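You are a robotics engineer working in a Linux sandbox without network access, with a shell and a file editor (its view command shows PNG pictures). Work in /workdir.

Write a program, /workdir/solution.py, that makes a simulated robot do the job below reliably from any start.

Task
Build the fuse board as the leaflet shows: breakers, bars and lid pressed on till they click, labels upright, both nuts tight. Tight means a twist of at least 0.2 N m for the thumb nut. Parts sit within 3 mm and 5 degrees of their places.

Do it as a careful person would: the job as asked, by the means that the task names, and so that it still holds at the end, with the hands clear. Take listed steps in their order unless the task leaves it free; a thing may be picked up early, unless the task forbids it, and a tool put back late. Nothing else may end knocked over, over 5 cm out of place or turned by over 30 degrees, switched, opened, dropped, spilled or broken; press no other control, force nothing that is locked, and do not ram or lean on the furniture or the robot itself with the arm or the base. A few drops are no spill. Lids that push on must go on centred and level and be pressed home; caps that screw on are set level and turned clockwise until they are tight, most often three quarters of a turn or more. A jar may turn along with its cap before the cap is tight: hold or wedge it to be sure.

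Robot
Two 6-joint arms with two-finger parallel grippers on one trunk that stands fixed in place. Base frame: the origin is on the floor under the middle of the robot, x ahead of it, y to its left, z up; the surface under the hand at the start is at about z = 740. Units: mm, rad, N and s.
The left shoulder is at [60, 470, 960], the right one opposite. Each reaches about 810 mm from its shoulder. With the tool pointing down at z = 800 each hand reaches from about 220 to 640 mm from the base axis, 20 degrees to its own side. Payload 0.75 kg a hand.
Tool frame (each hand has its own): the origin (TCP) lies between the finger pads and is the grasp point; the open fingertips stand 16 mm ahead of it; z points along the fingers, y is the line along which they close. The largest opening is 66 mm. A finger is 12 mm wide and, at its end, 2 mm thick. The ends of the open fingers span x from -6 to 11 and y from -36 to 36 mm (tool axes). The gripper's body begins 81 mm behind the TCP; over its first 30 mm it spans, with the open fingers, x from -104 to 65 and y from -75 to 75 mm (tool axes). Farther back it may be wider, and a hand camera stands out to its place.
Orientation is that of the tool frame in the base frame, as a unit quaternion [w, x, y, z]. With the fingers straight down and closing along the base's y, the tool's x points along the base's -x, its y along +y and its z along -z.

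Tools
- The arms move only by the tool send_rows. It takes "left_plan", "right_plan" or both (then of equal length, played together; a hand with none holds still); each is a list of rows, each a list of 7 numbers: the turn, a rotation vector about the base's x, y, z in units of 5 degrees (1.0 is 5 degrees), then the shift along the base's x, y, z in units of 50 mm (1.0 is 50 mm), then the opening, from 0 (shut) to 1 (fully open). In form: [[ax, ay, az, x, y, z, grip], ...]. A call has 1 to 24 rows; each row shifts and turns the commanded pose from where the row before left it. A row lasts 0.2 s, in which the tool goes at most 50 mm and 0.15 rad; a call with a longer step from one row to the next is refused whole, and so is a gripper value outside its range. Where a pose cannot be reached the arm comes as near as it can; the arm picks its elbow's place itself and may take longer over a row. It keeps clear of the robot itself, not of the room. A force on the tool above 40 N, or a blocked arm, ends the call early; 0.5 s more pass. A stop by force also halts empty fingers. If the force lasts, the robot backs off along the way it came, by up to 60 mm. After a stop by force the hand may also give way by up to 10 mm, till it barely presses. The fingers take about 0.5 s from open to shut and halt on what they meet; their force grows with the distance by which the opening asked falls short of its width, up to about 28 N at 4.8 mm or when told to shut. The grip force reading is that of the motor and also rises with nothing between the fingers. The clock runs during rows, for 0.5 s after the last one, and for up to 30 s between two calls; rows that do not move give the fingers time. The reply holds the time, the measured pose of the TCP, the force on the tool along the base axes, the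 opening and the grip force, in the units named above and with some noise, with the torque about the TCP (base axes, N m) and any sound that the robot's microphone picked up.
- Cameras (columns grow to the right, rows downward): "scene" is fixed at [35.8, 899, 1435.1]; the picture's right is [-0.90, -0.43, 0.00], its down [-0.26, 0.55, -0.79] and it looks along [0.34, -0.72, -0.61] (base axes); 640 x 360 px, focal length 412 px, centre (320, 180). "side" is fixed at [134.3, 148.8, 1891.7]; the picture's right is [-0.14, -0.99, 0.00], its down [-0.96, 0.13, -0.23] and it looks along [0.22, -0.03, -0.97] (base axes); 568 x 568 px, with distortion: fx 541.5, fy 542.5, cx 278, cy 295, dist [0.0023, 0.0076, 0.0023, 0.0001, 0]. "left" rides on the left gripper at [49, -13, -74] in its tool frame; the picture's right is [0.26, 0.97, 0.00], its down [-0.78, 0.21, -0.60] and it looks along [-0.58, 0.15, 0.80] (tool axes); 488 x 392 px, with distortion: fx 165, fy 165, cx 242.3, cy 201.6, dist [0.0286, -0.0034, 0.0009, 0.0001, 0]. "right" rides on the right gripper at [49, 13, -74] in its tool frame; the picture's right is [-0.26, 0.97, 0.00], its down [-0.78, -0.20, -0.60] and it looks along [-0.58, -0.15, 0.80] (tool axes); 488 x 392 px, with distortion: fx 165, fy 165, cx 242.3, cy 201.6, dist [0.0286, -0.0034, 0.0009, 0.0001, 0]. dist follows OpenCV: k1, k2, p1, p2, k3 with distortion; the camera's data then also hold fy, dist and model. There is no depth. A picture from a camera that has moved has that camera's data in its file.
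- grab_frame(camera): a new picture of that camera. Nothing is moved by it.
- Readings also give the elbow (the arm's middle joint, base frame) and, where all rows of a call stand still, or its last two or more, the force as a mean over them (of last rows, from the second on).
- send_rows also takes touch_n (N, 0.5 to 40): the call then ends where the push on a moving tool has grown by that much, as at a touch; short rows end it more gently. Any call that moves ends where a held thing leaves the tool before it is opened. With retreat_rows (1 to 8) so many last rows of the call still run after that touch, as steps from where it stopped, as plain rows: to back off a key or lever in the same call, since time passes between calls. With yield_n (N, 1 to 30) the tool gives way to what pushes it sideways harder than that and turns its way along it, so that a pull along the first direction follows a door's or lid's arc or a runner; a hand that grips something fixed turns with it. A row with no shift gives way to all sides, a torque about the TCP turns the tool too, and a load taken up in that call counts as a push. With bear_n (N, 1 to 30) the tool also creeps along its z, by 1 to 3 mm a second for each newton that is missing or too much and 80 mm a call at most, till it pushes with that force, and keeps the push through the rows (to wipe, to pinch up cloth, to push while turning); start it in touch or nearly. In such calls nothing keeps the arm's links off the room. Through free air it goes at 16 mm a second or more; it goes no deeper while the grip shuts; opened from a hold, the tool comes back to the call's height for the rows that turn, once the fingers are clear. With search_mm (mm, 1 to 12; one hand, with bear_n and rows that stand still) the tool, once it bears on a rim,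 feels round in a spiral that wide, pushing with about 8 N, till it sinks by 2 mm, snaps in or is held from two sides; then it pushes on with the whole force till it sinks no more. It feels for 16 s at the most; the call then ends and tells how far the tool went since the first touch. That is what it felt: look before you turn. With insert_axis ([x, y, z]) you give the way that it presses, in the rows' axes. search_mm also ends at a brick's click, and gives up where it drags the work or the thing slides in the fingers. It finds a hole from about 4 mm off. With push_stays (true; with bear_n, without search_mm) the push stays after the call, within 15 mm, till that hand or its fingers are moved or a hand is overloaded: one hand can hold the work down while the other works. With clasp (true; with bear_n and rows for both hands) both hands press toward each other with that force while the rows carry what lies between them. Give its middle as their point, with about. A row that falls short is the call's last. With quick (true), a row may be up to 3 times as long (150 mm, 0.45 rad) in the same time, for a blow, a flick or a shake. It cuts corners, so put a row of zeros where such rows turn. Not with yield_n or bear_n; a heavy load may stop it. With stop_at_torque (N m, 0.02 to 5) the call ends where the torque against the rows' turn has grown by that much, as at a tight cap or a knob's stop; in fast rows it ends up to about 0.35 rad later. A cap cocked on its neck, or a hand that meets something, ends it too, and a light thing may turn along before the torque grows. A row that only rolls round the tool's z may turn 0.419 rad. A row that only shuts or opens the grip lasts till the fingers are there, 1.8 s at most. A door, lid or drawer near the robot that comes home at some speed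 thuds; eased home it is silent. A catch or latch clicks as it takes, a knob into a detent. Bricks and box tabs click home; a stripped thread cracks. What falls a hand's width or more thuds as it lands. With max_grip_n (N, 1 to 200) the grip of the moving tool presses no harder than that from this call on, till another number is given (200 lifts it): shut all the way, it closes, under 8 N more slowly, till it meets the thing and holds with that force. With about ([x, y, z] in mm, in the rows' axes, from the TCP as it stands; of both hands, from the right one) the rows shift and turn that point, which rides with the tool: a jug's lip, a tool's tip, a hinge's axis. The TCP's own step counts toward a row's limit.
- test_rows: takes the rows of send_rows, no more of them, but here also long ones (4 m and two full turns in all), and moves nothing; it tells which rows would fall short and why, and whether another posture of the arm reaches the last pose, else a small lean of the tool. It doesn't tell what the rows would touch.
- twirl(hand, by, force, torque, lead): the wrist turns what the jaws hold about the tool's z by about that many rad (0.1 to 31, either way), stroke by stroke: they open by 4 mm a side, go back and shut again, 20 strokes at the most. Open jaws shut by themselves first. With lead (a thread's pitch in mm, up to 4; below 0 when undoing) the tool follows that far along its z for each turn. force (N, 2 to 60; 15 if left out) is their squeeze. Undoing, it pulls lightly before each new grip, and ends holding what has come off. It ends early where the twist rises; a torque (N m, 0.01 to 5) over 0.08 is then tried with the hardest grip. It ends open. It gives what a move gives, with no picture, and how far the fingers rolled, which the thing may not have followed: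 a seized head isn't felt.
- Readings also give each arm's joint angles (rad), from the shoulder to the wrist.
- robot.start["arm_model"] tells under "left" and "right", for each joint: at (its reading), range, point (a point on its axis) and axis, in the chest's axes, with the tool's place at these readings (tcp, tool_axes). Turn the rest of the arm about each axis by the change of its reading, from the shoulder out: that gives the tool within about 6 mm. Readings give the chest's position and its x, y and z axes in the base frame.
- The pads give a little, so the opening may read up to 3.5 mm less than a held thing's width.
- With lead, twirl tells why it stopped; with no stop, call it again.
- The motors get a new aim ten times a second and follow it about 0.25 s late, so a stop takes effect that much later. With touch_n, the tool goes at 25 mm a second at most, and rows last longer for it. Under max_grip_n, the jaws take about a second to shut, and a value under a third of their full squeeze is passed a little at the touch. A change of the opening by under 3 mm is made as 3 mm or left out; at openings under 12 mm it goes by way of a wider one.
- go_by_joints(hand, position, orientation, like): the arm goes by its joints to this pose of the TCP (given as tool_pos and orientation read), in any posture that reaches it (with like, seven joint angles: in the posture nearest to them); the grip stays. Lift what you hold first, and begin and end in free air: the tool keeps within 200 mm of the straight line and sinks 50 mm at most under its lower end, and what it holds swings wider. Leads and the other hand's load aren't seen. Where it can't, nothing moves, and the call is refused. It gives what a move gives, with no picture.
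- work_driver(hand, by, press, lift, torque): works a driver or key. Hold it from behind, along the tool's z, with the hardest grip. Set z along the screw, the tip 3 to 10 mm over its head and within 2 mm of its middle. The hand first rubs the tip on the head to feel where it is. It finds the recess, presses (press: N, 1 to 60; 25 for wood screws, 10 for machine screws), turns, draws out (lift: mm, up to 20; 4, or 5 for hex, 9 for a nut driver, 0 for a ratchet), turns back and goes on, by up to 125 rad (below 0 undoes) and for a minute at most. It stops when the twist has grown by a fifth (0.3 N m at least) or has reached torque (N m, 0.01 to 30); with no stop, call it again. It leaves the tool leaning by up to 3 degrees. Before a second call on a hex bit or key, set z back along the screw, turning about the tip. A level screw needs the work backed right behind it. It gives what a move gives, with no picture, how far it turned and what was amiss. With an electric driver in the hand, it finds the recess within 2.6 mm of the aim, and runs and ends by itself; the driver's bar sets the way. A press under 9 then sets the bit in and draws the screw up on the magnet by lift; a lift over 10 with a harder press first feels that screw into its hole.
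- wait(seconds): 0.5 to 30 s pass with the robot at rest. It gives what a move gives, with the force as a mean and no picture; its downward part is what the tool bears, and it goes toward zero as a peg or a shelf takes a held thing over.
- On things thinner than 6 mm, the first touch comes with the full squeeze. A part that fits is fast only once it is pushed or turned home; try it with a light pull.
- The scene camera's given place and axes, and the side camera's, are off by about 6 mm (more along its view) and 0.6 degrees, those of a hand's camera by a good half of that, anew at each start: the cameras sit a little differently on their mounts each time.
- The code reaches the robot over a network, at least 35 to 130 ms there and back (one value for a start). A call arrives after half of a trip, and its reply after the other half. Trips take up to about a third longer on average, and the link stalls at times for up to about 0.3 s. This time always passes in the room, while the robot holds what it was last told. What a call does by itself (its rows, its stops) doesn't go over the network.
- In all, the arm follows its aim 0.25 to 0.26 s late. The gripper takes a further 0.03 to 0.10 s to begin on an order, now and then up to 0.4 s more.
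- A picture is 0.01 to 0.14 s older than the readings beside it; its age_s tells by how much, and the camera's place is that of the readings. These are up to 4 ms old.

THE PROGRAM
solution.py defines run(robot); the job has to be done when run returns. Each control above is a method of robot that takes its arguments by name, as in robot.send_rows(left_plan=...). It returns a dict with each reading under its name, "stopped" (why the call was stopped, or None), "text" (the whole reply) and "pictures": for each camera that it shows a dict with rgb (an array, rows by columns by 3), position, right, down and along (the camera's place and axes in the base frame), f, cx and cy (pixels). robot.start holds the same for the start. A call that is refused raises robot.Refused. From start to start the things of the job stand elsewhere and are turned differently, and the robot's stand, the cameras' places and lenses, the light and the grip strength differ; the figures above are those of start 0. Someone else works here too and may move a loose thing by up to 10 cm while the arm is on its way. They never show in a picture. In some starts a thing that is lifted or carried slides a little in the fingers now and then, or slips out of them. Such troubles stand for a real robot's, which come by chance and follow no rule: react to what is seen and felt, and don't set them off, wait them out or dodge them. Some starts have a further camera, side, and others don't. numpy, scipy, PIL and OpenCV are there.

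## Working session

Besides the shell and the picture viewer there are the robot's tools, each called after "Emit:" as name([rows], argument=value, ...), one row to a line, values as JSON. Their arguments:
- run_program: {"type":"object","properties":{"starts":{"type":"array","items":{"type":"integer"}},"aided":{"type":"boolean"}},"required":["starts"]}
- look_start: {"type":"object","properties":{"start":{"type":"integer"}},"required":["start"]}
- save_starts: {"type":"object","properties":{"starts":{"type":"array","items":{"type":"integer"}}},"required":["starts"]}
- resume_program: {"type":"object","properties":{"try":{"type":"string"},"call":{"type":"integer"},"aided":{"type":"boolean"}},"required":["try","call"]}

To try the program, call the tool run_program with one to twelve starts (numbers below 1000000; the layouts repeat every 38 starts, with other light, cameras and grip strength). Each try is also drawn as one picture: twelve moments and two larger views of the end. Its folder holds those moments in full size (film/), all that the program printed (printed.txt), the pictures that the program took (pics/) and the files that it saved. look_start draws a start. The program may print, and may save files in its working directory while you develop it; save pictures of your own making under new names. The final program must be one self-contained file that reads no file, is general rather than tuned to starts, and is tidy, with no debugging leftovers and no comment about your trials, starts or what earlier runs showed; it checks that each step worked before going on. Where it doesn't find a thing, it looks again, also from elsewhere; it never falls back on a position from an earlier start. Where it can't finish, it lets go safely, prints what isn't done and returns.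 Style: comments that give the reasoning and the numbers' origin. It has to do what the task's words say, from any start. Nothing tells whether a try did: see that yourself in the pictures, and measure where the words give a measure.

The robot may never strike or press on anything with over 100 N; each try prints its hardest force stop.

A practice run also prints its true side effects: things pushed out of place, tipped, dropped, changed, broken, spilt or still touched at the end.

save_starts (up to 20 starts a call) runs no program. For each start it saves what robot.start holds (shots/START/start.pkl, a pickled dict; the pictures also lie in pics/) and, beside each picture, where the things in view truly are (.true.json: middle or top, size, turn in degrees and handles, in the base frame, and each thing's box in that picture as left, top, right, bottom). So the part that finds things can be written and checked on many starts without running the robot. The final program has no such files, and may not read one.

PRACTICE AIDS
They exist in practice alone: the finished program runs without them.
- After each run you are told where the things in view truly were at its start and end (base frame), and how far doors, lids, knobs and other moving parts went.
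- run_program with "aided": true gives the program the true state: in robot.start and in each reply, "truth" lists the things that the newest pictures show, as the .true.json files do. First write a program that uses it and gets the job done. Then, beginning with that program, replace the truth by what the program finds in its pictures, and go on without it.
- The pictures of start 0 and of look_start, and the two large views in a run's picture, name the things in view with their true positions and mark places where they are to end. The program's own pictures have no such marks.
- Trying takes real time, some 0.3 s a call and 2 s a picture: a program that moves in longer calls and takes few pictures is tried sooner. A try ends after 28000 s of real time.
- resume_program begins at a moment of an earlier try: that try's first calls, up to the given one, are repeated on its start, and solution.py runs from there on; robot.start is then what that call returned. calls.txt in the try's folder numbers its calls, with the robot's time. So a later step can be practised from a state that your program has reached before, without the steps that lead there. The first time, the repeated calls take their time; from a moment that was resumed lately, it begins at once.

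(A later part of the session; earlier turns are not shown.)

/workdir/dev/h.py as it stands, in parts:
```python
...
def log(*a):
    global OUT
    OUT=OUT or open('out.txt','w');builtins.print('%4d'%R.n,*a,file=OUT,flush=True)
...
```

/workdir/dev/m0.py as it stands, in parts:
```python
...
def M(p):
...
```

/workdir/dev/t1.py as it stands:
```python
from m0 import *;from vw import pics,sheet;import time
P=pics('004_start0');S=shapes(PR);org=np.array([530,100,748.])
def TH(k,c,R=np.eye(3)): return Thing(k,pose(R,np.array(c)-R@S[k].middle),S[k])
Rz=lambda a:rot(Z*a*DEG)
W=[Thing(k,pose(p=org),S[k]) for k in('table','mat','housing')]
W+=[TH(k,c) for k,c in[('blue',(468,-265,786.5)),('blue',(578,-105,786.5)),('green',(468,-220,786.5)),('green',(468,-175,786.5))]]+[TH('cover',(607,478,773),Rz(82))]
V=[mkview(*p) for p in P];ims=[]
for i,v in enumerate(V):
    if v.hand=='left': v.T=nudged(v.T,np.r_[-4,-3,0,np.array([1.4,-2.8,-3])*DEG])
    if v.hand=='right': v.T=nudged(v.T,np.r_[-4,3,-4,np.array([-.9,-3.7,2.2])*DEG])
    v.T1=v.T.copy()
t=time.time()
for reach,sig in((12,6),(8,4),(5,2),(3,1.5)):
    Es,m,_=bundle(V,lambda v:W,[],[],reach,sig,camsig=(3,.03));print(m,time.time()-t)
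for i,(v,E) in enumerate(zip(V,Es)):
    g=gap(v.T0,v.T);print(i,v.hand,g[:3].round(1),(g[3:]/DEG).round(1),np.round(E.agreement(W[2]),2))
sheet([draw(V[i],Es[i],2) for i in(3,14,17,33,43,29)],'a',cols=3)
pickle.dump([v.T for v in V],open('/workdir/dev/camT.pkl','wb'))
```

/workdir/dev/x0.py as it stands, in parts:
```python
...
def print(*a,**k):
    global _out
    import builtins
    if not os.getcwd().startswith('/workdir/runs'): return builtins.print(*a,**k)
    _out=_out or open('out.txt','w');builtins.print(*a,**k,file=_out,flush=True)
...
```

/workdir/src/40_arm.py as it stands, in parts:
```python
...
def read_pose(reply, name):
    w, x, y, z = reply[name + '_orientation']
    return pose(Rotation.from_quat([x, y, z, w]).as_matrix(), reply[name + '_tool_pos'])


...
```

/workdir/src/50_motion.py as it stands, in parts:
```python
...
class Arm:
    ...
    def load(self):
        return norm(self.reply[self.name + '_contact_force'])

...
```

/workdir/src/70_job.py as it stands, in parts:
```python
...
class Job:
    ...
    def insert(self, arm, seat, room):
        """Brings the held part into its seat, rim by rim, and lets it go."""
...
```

```bash
cd /workdir; cat /tmp/t1.py; cat > /tmp/n1.py <<'E'
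import sys;sys.path.insert(0,'/workdir/dev')
import pickle,mk;globals().update(mk.load())
np.set_printoptions(precision=3,suppress=True,linewidth=220)
for run in sys.argv[1:]:
    L=pickle.load(open(f'/workdir/runs/{run}/log.pkl','rb'));print(run);tp=0
    for n,name,kw,r,x in L:
        dt=r['t']-tp if 't' in r else 0;tp=r.get('t',tp)
        if name=='send_rows' and 'stop_at_torque' in kw:
            a=x['arm'];T=read_pose(r,a);M=np.array(r[a+'_wrist_torque']);rows=len(kw[a+'_plan'])
            lag=x['aims'][-1]-x['q']
            print(n,a[0],'rows',rows,'dt %.1f'%dt,'lean %2d'%(np.arccos(-T[2,2])/DEG),'Mz_tool %.2f'%(M@T[:3,2]),'Mz %.2f'%M[2],'lag',lag,'open',r[a+'_opening'],(r['stopped'] or '')[:60])
E
./py /tmp/n1.py 014_start5 014_start37
```

```text
import sys,pickle,re;sys.path.insert(0,'/workdir/dev')
from h import *
import h,vw,ov,glob
class RR: n=0
h.R=RR;h.log=lambda *a:None
C={}
def logs(run):
    if run not in C: C[run]={e[0]:e for e in pickle.load(open(f'/workdir/runs/{run}/log.pkl','rb'))}
    return C[run]
def picture(run,n):
    pic=dict(logs(run)[n][4]['pic']);pic['rgb']=cv2.imdecode(pic['rgb'],1);return pic
def held(run,n):
    S,k=pickle.load(open(f'/workdir/runs/{run}/hold/{n}.pkl','rb'));return S,S.hands[k],picture(run,n)
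if __name__=='__main__':
  for run in ('013_start3','013_start19','013_start1'):
    for f in sorted(glob.glob(f'/workdir/runs/{run}/hold/*.pkl'),key=lambda f:int(f.split('/')[-1][:-4])):
        n=int(f.split('/')[-1][:-4]);S,k=pickle.load(open(f,'rb'));p=S.hands[k].held
        if p.kind not in('nut','neutral','earth','comb') or n>775: continue
        out=[]
        for G in (np.ones_like(GLEAMS),GLEAMS):
            sol.GLEAMS=G;S,hd,pic=held(run,n);p=hd.held;S.belief.loosen(p,spreads((0.7, 0.2, 0.7), (0.6, 1.2, 0.6)),PADS);L=p.local;t=time.time()
            a=S.see(hd,pic).agreement(p);out.append('%d/%d %.2f %s %.2fs'%(a[1],a[0],a[1]/a[0],d6(gap(L,p.local)),time.time()-t))
        print(run,n,p.kind,*out)
014_start5
61 l rows 20 dt 4.6 lean  0 Mz_tool -0.03 Mz 0.03 lag [-0.002  0.003  0.001 -0.001  0.003 -0.004] open 24.1 
66 l rows 20 dt 4.5 lean  0 Mz_tool -0.08 Mz 0.08 lag [-0.002 -0.01  -0.008 -0.003 -0.001 -0.008] open 24.7 
71 l rows 20 dt 4.6 lean  0 Mz_tool -0.07 Mz 0.07 lag [-0.003 -0.025 -0.01  -0.001  0.003 -0.005] open 24.8 
79 l rows 20 dt 4.6 lean  0 Mz_tool -0.05 Mz 0.05 lag [-0.004 -0.    -0.005 -0.006 -0.    -0.004] open 24.8 
84 l rows 20 dt 5.4 lean  0 Mz_tool -0.01 Mz 0.01 lag [-0.005 -0.043 -0.012 -0.006 -0.007  0.   ] open 24.8 
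89 l rows 20 dt 4.6 lean  0 Mz_tool -0.02 Mz 0.02 lag [-0.005 -0.033 -0.002 -0.003  0.006  0.   ] open 24.3 
97 l rows 20 dt 4.7 lean  0 Mz_tool -0.03 Mz 0.03 lag [-0.003  0.003 -0.001 -0.003  0.006 -0.003] open 24.1 
102 l rows 22 dt 6.2 lean  0 Mz_tool -0.03 Mz 0.03 lag [-0.003 -0.025 -0.011 -0.006  0.012 -0.003] open 24.5 
107 l rows 22 dt 4.7 lean  0 Mz_tool 0.25 Mz -0.25 lag [-0.004  0.001 -0.012 -0.001  0.009 -0.867] open 24.1 stopped in row 16 (left hand): the torque grew by the amount
116 l rows 22 dt 1.1 lean  0 Mz_tool 0.12 Mz -0.12 lag [-0.006  0.001 -0.01  -0.008  0.009 -2.831] open 24.5 stopped in row 3 (left hand): the torque grew by the amount 
155 r rows 20 dt 6.2 lean 26 Mz_tool 0.03 Mz 0.10 lag [ 0.001 -0.01   0.022 -0.001 -0.017  0.009] open 24.8 
160 r rows 20 dt 5.4 lean 25 Mz_tool -0.02 Mz 0.14 lag [ 0.003 -0.016  0.028 -0.007 -0.02   0.012] open 24.5 
165 r rows 20 dt 4.6 lean 25 Mz_tool -0.00 Mz 0.15 lag [ 0.002 -0.01   0.02  -0.003 -0.014  0.007] open 24.7 
170 r rows 20 dt 4.6 lean 25 Mz_tool 0.00 Mz 0.12 lag [ 0.003 -0.001 -0.001 -0.004  0.001  0.006] open 24.5 
175 r rows 20 dt 4.6 lean 25 Mz_tool 0.01 Mz 0.12 lag [ 0.002 -0.     0.002 -0.001 -0.002  0.006] open 24.7 
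180 r rows 20 dt 4.6 lean 25 Mz_tool 0.10 Mz 0.10 lag [ 0.003 -0.013  0.027 -0.005 -0.02   0.01 ] open 24.5 
185 r rows 20 dt 4.6 lean 25 Mz_tool 0.04 Mz 0.16 lag [ 0.002 -0.016  0.03  -0.003 -0.022  0.01 ] open 24.7 
194 r rows 20 dt 4.5 lean 25 Mz_tool 0.10 Mz 0.05 lag [ 0.002 -0.015  0.015 -0.004 -0.01   0.004] open 24.5 
199 r rows 20 dt 4.6 lean 26 Mz_tool 0.08 Mz 0.11 lag [ 0.002  0.009 -0.025  0.002  0.017 -0.003] open 24.7 
204 r rows 20 dt 5.4 lean 25 Mz_tool 0.11 Mz 0.10 lag [ 0.002 -0.001 -0.002 -0.005 -0.001 -0.001] open 24.7 
209 r rows 20 dt 4.6 lean 26 Mz_tool 0.01 Mz 0.13 lag [ 0.001  0.014 -0.031  0.002  0.018 -0.004] open 24.7 
214 r rows 20 dt 5.3 lean 25 Mz_tool 0.11 Mz 0.13 lag [ 0.004  0.005 -0.017 -0.005  0.011 -0.003] open 24.7 
219 r rows 20 dt 5.0 lean 26 Mz_tool -0.04 Mz 0.16 lag [ 0.002  0.01  -0.028  0.002  0.019 -0.003] open 24.5 
224 r rows 20 dt 5.0 lean 25 Mz_tool 0.11 Mz 0.14 lag [ 0.003  0.    -0.01  -0.002  0.007 -0.001] open 24.8 
232 r rows 20 dt 4.6 lean 26 Mz_tool 0.02 Mz 0.18 lag [ 0.002  0.008 -0.028  0.003  0.019 -0.005] open 24.3 
237 r rows 20 dt 4.7 lean 25 Mz_tool 0.08 Mz 0.12 lag [ 0.002 -0.001 -0.004 -0.003 -0.     0.004] open 24.8 
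242 r rows 20 dt 4.6 lean 25 Mz_tool 0.02 Mz 0.09 lag [ 0.003  0.009 -0.02  -0.003  0.012  0.001] open 24.3 
247 r rows 20 dt 4.6 lean 26 Mz_tool 0.07 Mz 0.13 lag [ 0.002  0.021 -0.044  0.002  0.026 -0.006] open 24.8 
252 r rows 20 dt 5.4 lean 26 Mz_tool 0.02 Mz 0.13 lag [ 0.001  0.013 -0.033 -0.     0.018 -0.006] open 24.3 
257 r rows 20 dt 5.8 lean 26 Mz_tool -0.01 Mz 0.17 lag [ 0.     0.021 -0.043  0.003  0.024 -0.007] open 24.8 
262 r rows 20 dt 5.0 lean 25 Mz_tool -0.16 Mz 0.34 lag [ 0.001  0.02  -0.044 -0.005  0.024  0.01 ] open 24.1 
270 r rows 20 dt 6.1 lean 25 Mz_tool -0.19 Mz 0.33 lag [-0.006  0.014 -0.03  -0.009 -0.     0.014] open 23.8 
275 r rows 20 dt 2.5 lean 32 Mz_tool 0.16 Mz -0.28 lag [ 0.243  0.191 -0.381 -0.885  0.344  2.038] open 24.5 stopped in row 6 (right hand): the torque grew by the amount
284 r rows 20 dt 3.8 lean 30 Mz_tool 0.06 Mz -0.14 lag [ 0.158  0.258 -0.525 -0.553  0.554  1.316] open 24.5 stopped in row 10 (right hand): the torque grew by the amoun
293 r rows 20 dt 2.4 lean 32 Mz_tool 0.10 Mz -0.22 lag [ 0.238  0.191 -0.392 -0.869  0.36   2.006] open 24.5 stopped in row 5 (right hand): the torque grew by the amount
014_start37
81 l rows 20 dt 4.6 lean  2 Mz_tool -0.07 Mz 0.08 lag [ 0.001 -0.005 -0.002  0.    -0.004  0.001] open 24.9 
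86 l rows 20 dt 5.3 lean  2 Mz_tool -0.05 Mz 0.04 lag [ 0.001  0.001 -0.008  0.001 -0.001 -0.008] open 24.8 
91 l rows 20 dt 4.6 lean  2 Mz_tool -0.10 Mz 0.10 lag [ 0.001 -0.029 -0.001  0.001  0.002 -0.007] open 24.4 
99 l rows 20 dt 4.6 lean  1 Mz_tool -0.04 Mz 0.03 lag [-0.003  0.004  0.003 -0.002  0.002 -0.005] open 24.1 
104 l rows 20 dt 4.6 lean  1 Mz_tool -0.08 Mz 0.08 lag [-0.    -0.042 -0.005 -0.001  0.005 -0.005] open 24.4 
109 l rows 20 dt 4.6 lean  1 Mz_tool -0.10 Mz 0.11 lag [-0.002  0.003  0.004 -0.004 -0.001 -0.004] open 24.4 
117 l rows 20 dt 4.5 lean  1 Mz_tool -0.08 Mz 0.08 lag [-0.     0.004  0.001 -0.003 -0.001 -0.006] open 24.8 
122 l rows 22 dt 5.8 lean  2 Mz_tool -0.09 Mz 0.07 lag [-0.002 -0.041 -0.005  0.002  0.006 -0.015] open 24.9 
127 l rows 22 dt 6.2 lean  2 Mz_tool -0.25 Mz 0.26 lag [ 0.003 -0.042 -0.014  0.002 -0.006 -0.018] open 24.1 
132 l rows 22 dt 1.4 lean  1 Mz_tool 0.25 Mz -0.26 lag [-0.003 -0.033  0.006 -0.007 -0.006 -2.683] open 24.3 stopped in row 3 (left hand): the torque grew by the amount 
141 l rows 22 dt 6.5 lean  2 Mz_tool 0.23 Mz -0.24 lag [ 0.004 -0.034 -0.007  0.    -0.023 -0.15 ] open 20.6 stopped in row 22 (left hand): the torque grew by the amount
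150 l rows 22 dt 3.1 lean  2 Mz_tool 0.12 Mz -0.11 lag [ 0.004 -0.036 -0.009  0.004  0.005 -1.94 ] open 24.6 stopped in row 9 (left hand): the torque grew by the amount 
159 l rows 22 dt 1.9 lean  2 Mz_tool 0.26 Mz -0.27 lag [ 0.004  0.     0.003  0.003 -0.003 -2.499] open 24.4 stopped in row 5 (left hand): the torque grew by the amount 
202 l rows 23 dt 7.6 lean 19 Mz_tool -0.03 Mz 0.18 lag [-0.     0.004 -0.02   0.003  0.013 -0.005] open 24.9 
207 l rows 23 dt 5.2 lean 19 Mz_tool 0.02 Mz 0.14 lag [-0.002  0.002 -0.014  0.004  0.008 -0.006] open 24.4 
212 l rows 23 dt 7.2 lean 19 Mz_tool -0.03 Mz 0.18 lag [-0.002 -0.005 -0.004  0.005  0.002 -0.002] open 24.4 
217 l rows 23 dt 5.2 lean 19 Mz_tool -0.07 Mz 0.16 lag [-0.002  0.005 -0.023  0.004  0.016 -0.007] open 24.9 
222 l rows 23 dt 6.0 lean 19 Mz_tool -0.05 Mz 0.11 lag [-0.001  0.008 -0.023  0.003  0.013 -0.007] open 24.4 
230 l rows 23 dt 5.2 lean 19 Mz_tool -0.10 Mz 0.19 lag [-0.003  0.005 -0.029  0.007  0.019 -0.01 ] open 24.8 
235 l rows 23 dt 8.4 lean 19 Mz_tool 0.01 Mz 0.17 lag [-0.002  0.003 -0.017  0.006  0.011 -0.008] open 24.9 
240 l rows 23 dt 6.8 lean 19 Mz_tool -0.02 Mz 0.13 lag [-0.003 -0.007  0.005  0.006 -0.006 -0.008] open 24.3 
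245 l rows 23 dt 6.4 lean 19 Mz_tool 0.10 Mz 0.09 lag [ 0.    -0.011  0.01   0.002 -0.009 -0.004] open 24.8 
250 l rows 23 dt 7.2 lean 19 Mz_tool 0.02 Mz 0.14 lag [-0.001  0.005 -0.018  0.003  0.011 -0.003] open 24.9 
258 l rows 23 dt 5.2 lean 19 Mz_tool -0.01 Mz 0.16 lag [-0.001  0.011 -0.028  0.006  0.019 -0.004] open 24.3 
263 l rows 23 dt 6.4 lean 19 Mz_tool 0.05 Mz 0.14 lag [-0.    -0.013  0.009  0.003 -0.006 -0.002] open 24.8 
268 l rows 23 dt 7.6 lean 19 Mz_tool 0.04 Mz 0.15 lag [-0.002 -0.005 -0.003  0.005  0.002 -0.002] open 24.9 
273 l rows 23 dt 7.1 lean 19 Mz_tool -0.01 Mz 0.15 lag [-0.    -0.006  0.001  0.002 -0.001 -0.006] open 24.3 
278 l rows 23 dt 6.7 lean 20 Mz_tool -0.00 Mz 0.15 lag [ 0.     0.    -0.011  0.001  0.007 -0.004] open 24.8 
286 l rows 23 dt 5.2 lean 19 Mz_tool -0.14 Mz 0.31 lag [ 0.008 -0.002 -0.004  0.003 -0.005 -0.01 ] open 23.8 
291 l rows 23 dt 1.2 lean 23 Mz_tool 0.18 Mz -0.28 lag [-0.249  0.03  -0.06   0.756  0.043 -2.779] open 24.6 stopped in row 4 (left hand): the torque grew by the amount 
300 l rows 23 dt 4.4 lean 20 Mz_tool 0.03 Mz 0.01 lag [-0.12   0.29  -0.583  0.358  0.569 -1.353] open 0.0 stopped in row 12 (left hand): the held thing left the tool;
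309 l rows 24 dt 4.7 lean 19 Mz_tool -0.02 Mz 0.03 lag [-0.057  0.33  -0.67   0.166  0.553 -0.768] open 0.0 stopped in row 17 (left hand): the held thing left the tool;
320 l rows 19 dt 2.0 lean 22 Mz_tool 0.08 Mz -0.14 lag [-0.193  0.132 -0.272  0.621  0.218 -1.956] open 24.3 stopped in row 5 (left hand): the torque grew by the amount 
329 l rows 19 dt 6.1 lean 18 Mz_tool 0.05 Mz 0.03 lag [ 0.017 -0.008  0.001  0.023 -0.027 -0.006] open 0.0 stopped in row 19 (left hand): the held thing left the tool;
338 l rows 24 dt 1.5 lean 31 Mz_tool 0.14 Mz -0.31 lag [-0.308  0.158 -0.316  1.005  0.232 -2.588] open 24.3 stopped in row 3 (left hand): the torque grew by the amount Traceback (most recent call last):
  File "/tmp/n1.py", line 9, in <module>
    a=x['arm'];T=read_pose(r,a);M=np.array(r[a+'_wrist_torque']);rows=len(kw[a+'_plan'])
      ~^^^^^^^
KeyError: 'arm'
```

```bash
cd /workdir; for r in 013_start0 013_start1 013_start3 013_start19; do echo $r; grep -E "^ *[0-9]+ (==|!!)| pick " runs/$r/out.txt | cut -c1-150 | awk '{ if ($2=="pick") printf " [%s %s c%s %s]", $4,$3,$6,$NF; else if ($2=="==") printf "\n%s %s t%s", $1,$3,$5; else printf " !!%s",substr($0,9,50) }'; echo; done; sed -n '/== earth/,/== main/p' runs/013_start19/out.txt | cut -c1-200 | grep -v "line err"
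```

```text
013_start0

20 grommet t31 [left grommet c12 True]
37 grommet t89 [right grommet c19 False] !!grommet: something is under the grommet [left grommet c15 True]
75 grommet t174 [left grommet c28 False] [left grommet c11 True] [right grommet c40 False] !!grommet: the right arm fell short: stopped in row  [right grommet c25 False] !!grommet: the grommet is not where it was [right grommet c21 False] !!grommet: the grommet is not where it was [right grommet c20 False] !!grommet: the grommet is not where it was !!SKIPPED grommet
136 neutral t316 [right neutral c22 False] !!neutral: the neutral is not where it was [right neutral c30 False] !!neutral: the neutral is not where it was [right neutral c24 False] !!neutral: the neutral is not where it was [right orange c0 False] !!neutral: the orange is not where it was [right neutral c31 False] !!neutral: the neutral is not where it was [left neutral c9 True] !!neutral: the neutral is not where it was !!SKIPPED neutral
213 earth t732 [right earth c24 False] !!earth: something is under the earth [right earth c25 False] !!earth: the right arm fell short: stopped in row 7  [right earth c26 False] !!earth: something is under the earth [right earth c24 False] [left earth c15 True] !!earth: the earth is not where it was [left earth c25 True] !!earth: the fingers missed the earth !!SKIPPED earth
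317 main t1085 [right main c25 False] !!main: the main is not where it was [right main c22 False] !!main: something is under the main [right main c22 False] !!main: the main is not where it was [right main c29 False] !!main: the main is not where it was [right main c28 False] !!main: the main is not where it was [right main c35 False] !!main: the main is not where it was !!SKIPPED main
414 trip t1446 [right sleeve c0 False] !!trip: the sleeve is not where it was [left trip c39 False] !!trip: the trip is not where it was [left trip c24 False] !!trip: the left arm fell short: stopped in row 8 (l [left trip c22 False] [left trip c9 True] !!trip: the trip is not where it was [left trip c34 False] !!trip: the trip is not where it was !!SKIPPED trip
500 orange t1762 [right orange c18 False] [left orange c9 True] !!orange: the orange is not where it was !!^^^^^^^^^^^^^^^^^^^^^^^^^^^^^^^^^^^^^^^^^^^^^^^^^^ !!end t 1972 wall 2700 wait 1796 pics 165
013_start1

20 grommet t31 [left grommet c9 True]
59 grommet t114 [left grommet c9 True]
84 grommet t150 [right grommet c11 True]
109 neutral t190 [left neutral c24 False] [left neutral c16 True] !!neutral: the neutral is not where it was [left neutral c19 True] !!neutral: the neutral is not where it was [left neutral c25 False] !!neutral: the neutral is not where it was [left neutral c25 False] [left neutral c15 True]
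170 earth t315 [right earth c24 False] [left earth c15 True]
204 main t382 [right main c35 False] [left main c22 False] [left main c9 True]
252 trip t472 [right trip c23 False] [left trip c9 True]
288 orange t539 [right orange c20 False] [left orange c10 True]
326 blue t612 [right blue c19 False] [left blue c10 True]
364 blue t688 [right blue c21 False] [left blue c11 True] [left blue c13 True]
459 green t840 [right green c21 False] [left green c12 True]
503 green t923 [right green c16 True]
526 blank t956 [right blank c16 True]
549 comb t993 !!comb: no hand can bring the comb to its seat !!comb: no hand can bring the comb to its seat !!comb: no hand can bring the comb to its seat !!comb: no hand can bring the comb to its seat !!comb: no hand can bring the comb to its seat !!comb: no hand can bring the comb to its seat !!SKIPPED comb
549 sleeve t993 [left sleeve c9 True]
568 sleeve t1029 [left lid c0 False] [left cover c0 False] [left lid c0 False] [left lid c0 False] [left cover c0 False] [left lid c0 False] !!SKIPPED sleeve
638 cover t1171 [left cover c9 True] [left cover c9 True]
684 nut t1236 [left nut c9 True] !!nut: the left arm fell short: stopped in row 6 (le !!nut: the fingers missed the nut !!nut: the fingers missed the nut !!nut: the fingers missed the nut !!nut: the fingers missed the nut !!nut: the fingers missed the nut !!SKIPPED nut
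824 nut t1547 !!nut: the fingers missed the nut !!nut: the fingers missed the nut !!nut: the fingers missed the nut !!nut: the fingers missed the nut !!nut: the fingers missed the nut !!nut: the fingers missed the nut !!SKIPPED nut
861 lid t1604 [left lid c13 True] !!lid: the fingers missed the lid [left lid c13 True] !!lid: the lid is not where it was [left lid c15 True] !!The fuse board is built. !!end t 1663 wall 2563 wait 2294 pics 160
013_start3

20 grommet t31 [left grommet c9 True]
38 grommet t81 [left grommet c9 True]
61 grommet t114 [left grommet c10 True]
91 neutral t167 [left neutral c25 False] !!neutral: the neutral is not where it was [left neutral c33 False] !!neutral: the neutral is not where it was [left neutral c30 False] [left neutral c21 True] !!neutral: the neutral is not where it was [left neutral c20 True] !!neutral: the neutral is not where it was [left neutral c23 False] !!SKIPPED neutral
130 earth t275 [right main c0 False] [right earth c39 False] [left earth c29 False] [left earth c13 True] !!earth: the earth is not where it was [left earth c13 True] !!earth: the earth is not where it was [left earth c16 True] !!earth: the earth is not where it was !!SKIPPED earth
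195 main t436 [right main c24 False] [left main c9 True]
230 trip t503 [left trip c17 True]
254 orange t536 [right orange c19 False] [left orange c10 True]
292 blue t610 [right blue c19 False] [left blue c11 True]
332 blue t690 [right blue c21 False] [left blue c11 True]
369 green t762 [right green c17 True]
392 green t798 [right green c15 True] [left green c16 True]
456 blank t896 [right blank c19 True]
485 comb t941 [left comb c19 True]
515 sleeve t994 [right sleeve c17 False] [left sleeve c9 True]
549 sleeve t1068 [right sleeve c14 True] !!sleeve: the sleeve is not where it was [right sleeve c14 True]
571 cover t1111 [left cover c9 True]
596 nut t1152 [left nut c9 True] !!nut: the nut is not where it was [left nut c13 True] !!nut: the nut is not where it was [left nut c10 True] !!nut: the nut is not where it was [left nut c9 True] !!nut: the nut is not where it was [left nut c9 True] !!nut: the nut is not where it was [left nut c10 True]
728 nut t1465 [right nut c9 True] !!nut: the nut is not to be seen at its seat [left nut c11 True] !!nut: the nut is not where it was [right nut c10 True] !!nut: the nut does not go into its seat [right nut c11 True] !!nut: the nut has turned in the fingers [right nut c11 True] !!^^^^^^^^^^^^^^^^^^^^^^^^^^^^^^^^^^^^^^^^^^^^^^^^^^ !!end t 1740 wall 2700 wait 2433 pics 178
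013_start19

20 grommet t33 [left grommet c10 True]
46 grommet t96 [left grommet c10 True]
65 grommet t128 [left grommet c12 True]
93 neutral t169 [left neutral c23 False] [left neutral c14 True]
123 earth t223 [right earth c29 False] [left earth c19 True] [left earth c35 False] [left earth c16 True] [left earth c21 True] !!earth: the left arm fell short: stopped in row 8 ( [left earth c35 False] !!SKIPPED earth
244 main t481 [right main c33 False] [right main c22 False] [left main c9 True]
292 trip t568 [right trip c18 False] [left trip c9 True]
328 orange t627 [right orange c23 False] [left orange c12 True]
369 blue t710 [right blue c21 False] [left blue c13 True]
408 blue t786 [right blue c23 False] [left blue c13 True]
475 green t901 [right green c22 False] [left green c13 True]
524 green t991 [right green c23 False] [left green c15 True]
561 blank t1050 [right blank c22 True] [left blank c34 False] [left blank c17 True] !!blank: the left arm can not reach there [left blank c20 True] !!blank: the left arm can not reach there [left blank c17 True] !!blank: the left arm can not reach there [left blank c19 True] !!blank: the left arm can not reach there !!SKIPPED blank
718 comb t1311 [left comb c16 True] [left earth c0 False] [left comb c30 True]
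775 sleeve t1414 [right sleeve c17 False] !!sleeve: the fingers missed the sleeve [right sleeve c17 False] !!sleeve: the fingers missed the sleeve [right sleeve c18 False] [left sleeve c9 True]
823 sleeve t1517 [right sleeve c11 True] !!sleeve: the sleeve is not where it was [right sleeve c13 True] !!sleeve: the fingers missed the sleeve [right sleeve c14 True] !!sleeve: the sleeve is not where it was [right sleeve c14 True] !!sleeve: the fingers missed the sleeve [right sleeve c16 True] !!sleeve: the fingers missed the sleeve [right sleeve c17 True] !!sleeve: the sleeve is not where it was !!SKIPPED sleeve
865 cover t1611 [left cover c9 True]
887 nut t1646 [left nut c10 True] !!^^^^^^^^^^^^^^^^^^^^^^^^^^^^^^^^^^^^^^^^^^^^^^^^^^ !!end t 1835 wall 2709 wait 2422 pics 182
 123 == earth t 223 wall 376 wait 296 pics 29
 123  pick earth right cost 29 at [-196.9 -315.3    7.4] tilt 90 w 55 pad [-2.5  0.  22. ] lean 23 > 23 to [-167.6 -275.9    7. ] False
 126    look r fixed 0.66 hand [1.9 2.8 1.1] earth 78/167 moved [-0.3 -0.  -0.2][-0.2  0.1 -0.7] 
 126     take earth True [-197.1 -315.4    7.1] 80/167 gain 2525/1128 [ 0.1  0.  -0.2][-0.1  0.1 -0. ]
 130     holds 54.7 32.5
 130   put
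 133    look r fixed 0.62 hand [0.7 2.8 0.3] earth 77/169 moved [ 1.   3.3 -2.9][4.1 0.8 1.4] 
 133     hold [-0.9  0.2  2.7][ 0.8  3.9 -0.8] refused [ 1.6 -0.2 -1.2][-1.2 13.8 -2.3]
 137  pick earth left cost 19 at [-171.1 -259.9    7. ] tilt 90 w 57 pad [-2.5  0.  22. ] lean 45 > 46 to [ 63.8 -47.7   7. ] True
 140    look l fixed 0.66 hand [-0.6 -2.3  1.5] earth 98/190 moved [-0.2 -0.2 -0.1][0.5 0.1 0.2] 
 143     holds 55.9 32.8
 146    look l fixed 0.54 hand [-0.1  1.  -1.5] earth 95/161 moved [-0.5  0.6 -1.2][ 0.   1.2 -0.6]  part [-1.2  1.2 31.6][ 0.   1.3 -0.6]
 146     hold [-0.1 -0.5 -0.3][0.5 1.1 0.1] refused [-0.2 -0.7  0.1][0.1 1.6 0.1]
 148    look l fixed 0.54 hand [-0.  -0.2 -0.1] earth 77/151 moved [ 0.3 -0.2 -0.1][-0.1 -1.1 -0. ]  part [ 1.   0.8 18.2][-0.3 -1.  -0. ]
 148     hold [-0.1 -0.   0.1][ 0.2 -1.1  0. ] refused [ 0.4  0.4 -0.3][4.2 1.5 2.2]
 152     press 12 F [6.3, -6.7, 10.4] z 35.9  part [ 1.  -0.4  1.4][ 0.2 -0.6  0.4]
 153     press 20 F [22.4, -19.8, 11.5] z 35.5  part [0.3 0.1 0.9][ 0.4 -0.8  0.1]
 154     press 27 F [-0.2, 2.6, 14.8] z 35.7  part [-1.8  0.9  1.1][ 0.8 -0.3  0.3]
 155     press 33 F [21.8, -17.3, 14.0] z 35.5  part [-1.8  1.   0.9][ 0.9 -0.3  0.3]
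 156    >> ['stopped in row 3 (left hand): the force on the tool passed its limit at 40 N (the readings are from after the stop); the commanded']
 160    look l fixed 0.52 hand [ 1.7 -1.3  0.3] earth 92/164 moved [ 2.3 -1.4  0.2][-0.9 -0.3 -0.3]  part [ 1.7 -0.1 28.4][-0.7  0.2 -0.5]
 160     hold [-0.3 -0.   0.4][ 0.6 -0.  -0.5] refused [-0.5  0.1  0.8][ 1.4  1.  -0.5]
 162    look l fixed 0.48 hand [0.  0.4 0. ] earth 78/171 moved [0.3 0.4 0. ][-0.1 -0.3  0.2]  part [ 2.8  0.4 17.8][-0.8 -0.1 -0.1]
 162     hold [-0.2 -0.   0.2][ 0.  -0.4 -0.1] refused [-0.3 -0.5  0.7][-2.8 -0.5 -1.8]
 166     press 12 F [2.5, -1.3, 11.1] z 36.0  part [ 1.2 -0.5  1.3][ 0.3 -0.6  0.4]
 167     press 20 F [19.7, -18.3, 12.3] z 36.0  part [0.4 0.5 1.3][ 0.5 -0.6  0.5]
 168     press 27 F [26.8, -23.7, 13.6] z 35.9  part [-0.2  0.5  1.2][ 0.7 -0.6  0.4]
 169    look l fixed 0.51 hand [0.3 0.1 0.5] earth 68/147 moved [0.4 0.  0.3][-0.3  1.4 -0.1]  part [0.2 0.5 1.5][0.4 0.8 0.2]
 169     hold [-0.  -0.   0.2][ 0.1  1.5 -0.2] refused [ 3.6  0.2 -5.3][ 0.7  5.6 -0.2]
 172   inserted False
 173    look l fixed 0.60 hand [-0.2 -0.2 -0.5] earth 93/184 moved [ 0.7  0.2 -2.8][ 0.1 -0.3 -0.3] 
 173     take earth True [ 65.4 -46.5  21.8] 95/183 gain 2137/1306 [ 0.8  0.2 -0.4][ 0.8 -0.6  1.1]
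 175    look l fixed 0.52 hand [-0.3  0.4 -0.3] earth 79/161 moved [-5.2  1.   3.1][ 3.9 -0.2  4.1] 
 175   lies_in True [-2.9  1.9  4.2][ 4.9 -0.4  5.5]
 175   thumb
 177    look l fixed 0.54 hand [-0.2 -1.2  0.7] earth 43/94 moved [-0.3  0.1 -0.2][-0.1  1.5  0.2] 
 179     press 12 F [-6.2, 4.7, 12.6] z 52.3 
 180     press 20 F [13.4, -11.3, 18.9] z 51.6 
 181    >> ['stopped in row 4 (left hand): the force on the tool passed its limit at 40 N (the readings are from after the stop); the commanded']
 183    look l fixed 0.55 hand [-0.1 -0.3 -0.2] earth 78/113 moved [ 1.   0.5 -2.9][-0.7  5.5 -3.1] 
 187    look l fixed 0.50 hand [ 0.5  0.7 -0.5] earth 72/156 moved [-0.1  0.   0.2][0.2 0.  0. ] 
 187   lies_in False [-1.7  2.1  1.2][4.7 6.6 2.4]
 187  pick earth left cost 35 at [ 60.8 -45.   22. ] tilt 8 w 60 pad [ 0.  0. 22.] lean 40 > 47 to [-162.9  200.3    0. ] False
 190    look l fixed 0.71 hand [ 0.3 -0.2  1.1] earth 147/200 moved [ 0.8 -0.6  0.2][-0.1 -0.7 -1.9] 
 194     holds 55.9 32.9
 194   put
 196    look l fixed 0.57 hand [ 0.7 -0.1  0.4] earth 169/248 moved [0.6 0.9 2.5][ 3.4 -4.4  0.9] 
 196     hold [ 1.7 -0.3 -1.3][-2.1  4.7 -1.6] 
 200  pick earth left cost 16 at [-160.7  199.5   16.7] tilt 0 w 57 pad [ 2.5  0.  22. ] lean 38 > 38 to [ 62.5 -47.1   7. ] True
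 203    look l fixed 0.58 hand [-1.1 -0.7 -0.3] earth 101/239 moved [ 1.3 -0.5  0. ][-0.1 -0.1 -1. ] 
 203     take earth True [-159.4  198.8   16.7] 115/250 gain 354/509 [-0.  -0.2 -0. ][-0.5  0.  -0. ]
 206     holds 56.0 32.9
 210    look l fixed 0.65 hand [1.1 0.4 0.4] earth 135/237 moved [ 1.6 -0.3 -0.4][ 0.4  0.1 -0.4]  part [ 0.9 -1.  32. ][ 0.3  0.1 -0.2]
 210     hold [-0.2  0.6  1. ][ 0.1 -0.3  0.7] refused [0.1 1.2 2.8][-1.4  4.9  0.5]
 212    look l fixed 0.63 hand [0.1 0.1 0.2] earth 138/236 moved [ 0.1 -0.1 -0.1][0.  0.3 0.1]  part [ 0.3  0.1 18.7][ 0.5  0.3 -0. ]
 212     hold [-0.2  0.1  0.3][ 0.1 -0.3  0. ] refused [-0.3 -0.2 -1.5][ 2.3 -4.7  0.3]
 215     press 12 F [18.0, -17.3, 7.8] z 32.6  part [ 1.1  0.3 -0.7][0.7 0.2 0.4]
 216     press 20 F [1.5, 0.5, 10.8] z 32.7  part [ 0.1  0.5 -0.6][1.  0.3 0. ]
 217     press 27 F [10.5, -8.0, 12.3] z 32.8  part [-1.8  2.1 -0.6][1.8 0.7 0. ]
 218     press 33 F [-0.1, 1.9, 12.6] z 32.7  part [-4.2  3.5 -0.9][2.4 1.3 0.1]
 219     press 39 F [28.0, -23.1, 13.1] z 32.6  part [-5.2  4.3 -1. ][2.6 1.5 0.4]
 220    look l fixed 0.39 hand [ 2.6 -0.8  3. ] earth 174/231 moved [ 3.1 -0.8  2.9][-1.1 -0.1 -0.2]  part [-2.6  2.7  1.9][1.5 1.4 0.4]
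 220     hold [ 0.3 -0.1  0.4][-1.1 -0.3 -0.7] 
 223   inserted False
 224    look l fixed 0.37 hand [ 0.2 -0.4 -0.7] earth 176/246 moved [0.1 1.2 1.3][3.9 0.9 0.6] 
 227    look l fixed 0.41 hand [-0.6 -0.7 -1.6] earth 62/164 moved [-0.  -0.  -1.2][-0.1  0.  -0. ] 
 227   lies_in False [-2.3  4.1  3.3][5.2 2.2 1.1]
 227  pick earth left cost 21 at [ 60.1 -42.1  23.9] tilt 6 w 57 pad [ 2.5  0.  22. ] lean 43 > 46 to [ 62.5 -46.2   7. ] True
 229    look l fixed 0.52 hand [-0.3 -0.4  1. ] earth 66/170 moved [-1.2 -1.5  0.2][0.1 0.  4.1] 
 229     take earth True [ 58.1 -43.9  23.9] 85/174 gain 2057/1530 [-0.9 -0.3 -0.2][-2.1  5.4  1.3]
 230    >> ['stopped in row 8 (left hand): the force on the tool passed its limit at 40 N (the readings are from after the stop); the commanded']
 230 !! earth: the left arm fell short: stopped in row 8 (left hand): the force on the tool passed its limit at 40 N (the readings are from after the stop); the commanded pose is now the measured one
 230   recover
 230  pick earth left cost 35 at [ 58.1 -43.9  23.9] tilt 9 w 57 pad [ 2.5  0.  22. ] lean 44 > 52 to [-199.3  131.9    0. ] False
 235    look l fixed 0.46 hand [1.5 0.1 1.1] earth 162/231 moved [ 1.4  0.6 -0.3][-0.1 -1.6 -5. ] 
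 238     holds 56.0 33.5
 238   put
 240    look l fixed 0.52 hand [0.3 0.1 0.3] earth 182/237 moved [ 1.4  1.5 -0.5][ 7.9 -5.5 -1.2] 
 240     hold [-0.7  0.1  1.2][-1.1  9.5  0.1] 
 244 !! SKIPPED earth
 244   recover
 244 == main t 481 wall 769 wait 622 pics 53
```

```bash
cd /workdir; cat dev/p3.py; cat dev/p2.py; ls shots | wc -l; python3 - <<'E'
import json,glob,os
off={2:(100,-50),4:(50,50),13:(50,50),26:(50,50),8:(50,-100),14:(50,-50),20:(50,-50),31:(50,-50),19:(50,0),21:(50,0),30:(50,0),6:(0,-100),11:(0,-100),12:(0,-50),15:(0,-50),29:(0,-50),32:(0,-50),36:(0,-50),10:(0,50),37:(0,100)}
import math
for n in range(38):
    o=off.get(n,(0,0));th={}
    for f in glob.glob(f'/workdir/shots/{n}/pics/*.true.json'):
        for t in json.load(open(f))['things']: th[(t['name'],tuple(t['centre']))]=t
    out=[]
    for (name,c),t in th.items():
        x,y=c[0]-530-o[0],c[1]-100-o[1]
        if t['foot_top_z'][0]<746.5: out.append('%s(%d,%d)t%d'%(name.split()[-1] if name.split()[0] in('cable','spacer','front') else name.split()[0],x,y,t['tilt']))
    print(n,o,' '.join(out))
E
```

```text
from p1 import *
np.set_printoptions(precision=1)
for off,n in [((50,-50),4),((100,-50),3)]:
    S=Scene(START);S.base.local=pose(p=(-532-off[0],-98-off[1],-748))
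    for p,(kind,seat) in list(zip(S.parts,SEATS))[:n]: p.local=p.seat=seat;p.parent=S.bench
    kind,seat=SEATS[n];P=Planner(S,S.parts[n]);print(off,kind);seat=shifted(seat,Z*3)
    for axis,w,pts in((Y,57,[(x,0,z) for x in(0,-3,-6) for z in (22,26)]),(X,16,[(0,y,z) for y in(25,-25) for z in(22,28)])):
      for pt in pts:
        res=[]
        for skew in range(-36,37,4):
          for ln in range(-70,71,2):
            for sense in(1,-1):
              R=rot(Z*skew*DEG)@rot(axis*ln*DEG)@np.c_[np.cross(sense*axis,-Z),sense*axis,-Z];res.append((skew,ln,sense,seat@pose(R,pt-R@PADS)))
        T=np.array([r[3] for r in res]);pts_=place(T,balls_at(w+6));hr=(pts_[...,2]-RADII+10-P.room.grown[(RADII,*P.room.cells(pts_))])
        for h in S.hands.values():
            sl=h.tool.slack(T,20);ok=np.flatnonzero(hr.min(1)>.3);k=ok[sl[ok].argmax()];q=h.tool.joints(T[k])
            ok2=np.flatnonzero(sl>0);s=''
            if len(ok2): j=ok2[hr[ok2].min(1).argmax()];b=hr[j].argmin();s='| reachable: %s head %.0f ball %s at %s'%(res[j][:3],hr[j,b],BALLS[b],pts_[j,b])
            if sl[k]>-.3 or s: print('XYZ'[axis.argmax()],pt,h.name,res[k][:3],'cam %.1f'%T[k][2,0],'slack %.3f'%sl[k],(q*100).round()[1:5],s)
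from p1 import *
FIT={'comb':3,'nut':7}
for off in [(0,0),(0,50),(0,100),(0,-50),(0,-100),(50,50),(50,0),(50,-50),(50,-100),(100,-50)]:
    S=Scene(START);S.base.local=pose(p=(-532-off[0],-98-off[1],-748));out=[]
    for p,(kind,seat) in zip(S.parts,SEATS):
        P=Planner(S,p);r=[]
        for k,sk in enumerate(SKEWS):
            G,W,C=grasps_of(kind,sk);seats=shifted(seat,Z*FIT.get(kind,2))@ways_round(kind)
            c=P.costs(seats,G,W,OVER.get(kind,85))+C
            if c.min()<np.inf:
                h,i,g=np.unravel_index(c.argmin(),c.shape);T=seats[i]@G[g]
                if k or c.min()>9 or kind=='comb': out.append('%s%d:k%d %s%d w%d c%.0f y%s cam%.1f'%(kind[:5],seat[1,3],k,'lr'[h],lean(T),W[g],c.min(),T[:3,1]*100,T[2,0]))
                break
        else: out.append('%s%d:NONE'%(kind[:5],seat[1,3]))
        p.local=p.seat=seat;p.parent=S.bench
    print(off,' | '.join(out),flush=True)
38
0 (0, 0) grommet(-244,89)t22 grommet(-254,182)t90 sleeve(-245,-104)t0 trip(-249,-24)t79
1 (0, 0) sleeve(120,-300)t0 main(113,-413)t77
2 (100, -50) grommet(-247,127)t18 grommet(-239,8)t35 sleeve(116,-416)t0 earth(-243,-216)t81 main(-240,-298)t97 blanking(7,-423)t79
3 (0, 0) sleeve(-136,-430)t90 neutral(-247,26)t111
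4 (50, 50) grommet(-248,-225)t90 sleeve(129,-301)t90 blanking(-32,-415)t80
5 (0, 0) sleeve(-225,-427)t90 earth(-239,-121)t92 blanking(-164,-417)t80
6 (0, -100) sleeve(-151,-417)t0 neutral(-242,-216)t112
7 (0, 0) grommet(-245,114)t0 sleeve(9,-416)t0 earth(-245,-180)t113 main(120,-403)t92 blanking(-64,-417)t101
8 (50, -100) grommet(-255,101)t90 earth(-39,-419)t100 main(127,-335)t98
9 (0, 0) sleeve(-264,-298)t90
10 (0, 50) grommet(-242,217)t23 sleeve(-60,-414)t0 main(102,-409)t86 blanking(-212,-415)t80
11 (0, -100) grommet(-239,291)t32 neutral(-244,-161)t92
12 (0, -50) grommet(-245,320)t0 cover(34,396)t3 main(133,-412)t96 blanking(-133,-409)t92
13 (50, 50) grommet(-244,-21)t19 grommet(-243,-225)t0 trip(-245,-140)t79
14 (50, -50) grommet(-250,-83)t90 grommet(-248,104)t17 main(85,-408)t87 blanking(-233,-163)t81
15 (0, -50) main(128,-346)t92
16 (0, 0) blanking(-150,-422)t99
17 (0, 0) grommet(-252,13)t90 sleeve(102,-417)t0
18 (0, 0) blanking(-29,-414)t102
19 (50, 0) grommet(-244,32)t19 blanking(-153,-419)t100
20 (50, -50) grommet(-250,-184)t90 earth(-195,-414)t83 blanking(-248,-305)t102
21 (50, 0) blanking(-242,-386)t102
22 (0, 0) grommet(-251,-85)t90 sleeve(129,-310)t90 main(71,-420)t93
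23 (0, 0) sleeve(-243,-80)t0 neutral(-246,5)t79
24 (0, 0) grommet(-248,72)t90 neutral(-238,-96)t111 main(118,-398)t76
25 (0, 0) grommet(-240,-14)t24 earth(-241,91)t79
26 (50, 50) grommet(-245,158)t20 sleeve(-245,-224)t0 blanking(-126,-419)t101
27 (0, 0) grommet(-250,280)t106 grommet(-254,192)t90
28 (0, 0) grommet(-247,173)t18 sleeve(133,-220)t90 sleeve(-163,-433)t90 neutral(-245,-216)t81 earth(-245,-26)t82 main(-78,-425)t80
29 (0, -50) sleeve(-240,-263)t0 sleeve(-35,-427)t90 blanking(-156,-416)t92
30 (50, 0) grommet(-252,-26)t90 sleeve(-242,32)t0 sleeve(134,-320)t90
31 (50, -50) sleeve(120,-313)t0 sleeve(136,-356)t90 neutral(-236,4)t74 earth(-243,-78)t106
32 (0, -50) grommet(-255,303)t90
33 (0, 0) sleeve(-243,-417)t0 main(111,-372)t88
34 (0, 0) grommet(-238,7)t33 main(49,-421)t97
35 (0, 0) grommet(-250,128)t90 grommet(-245,55)t0 sleeve(-109,-429)t90
36 (0, -50) grommet(-239,371)t29 grommet(-242,167)t23 earth(-246,-184)t82 trip(20,-423)t101
37 (0, 100) grommet(-256,-147)t90 earth(-244,-78)t113
```

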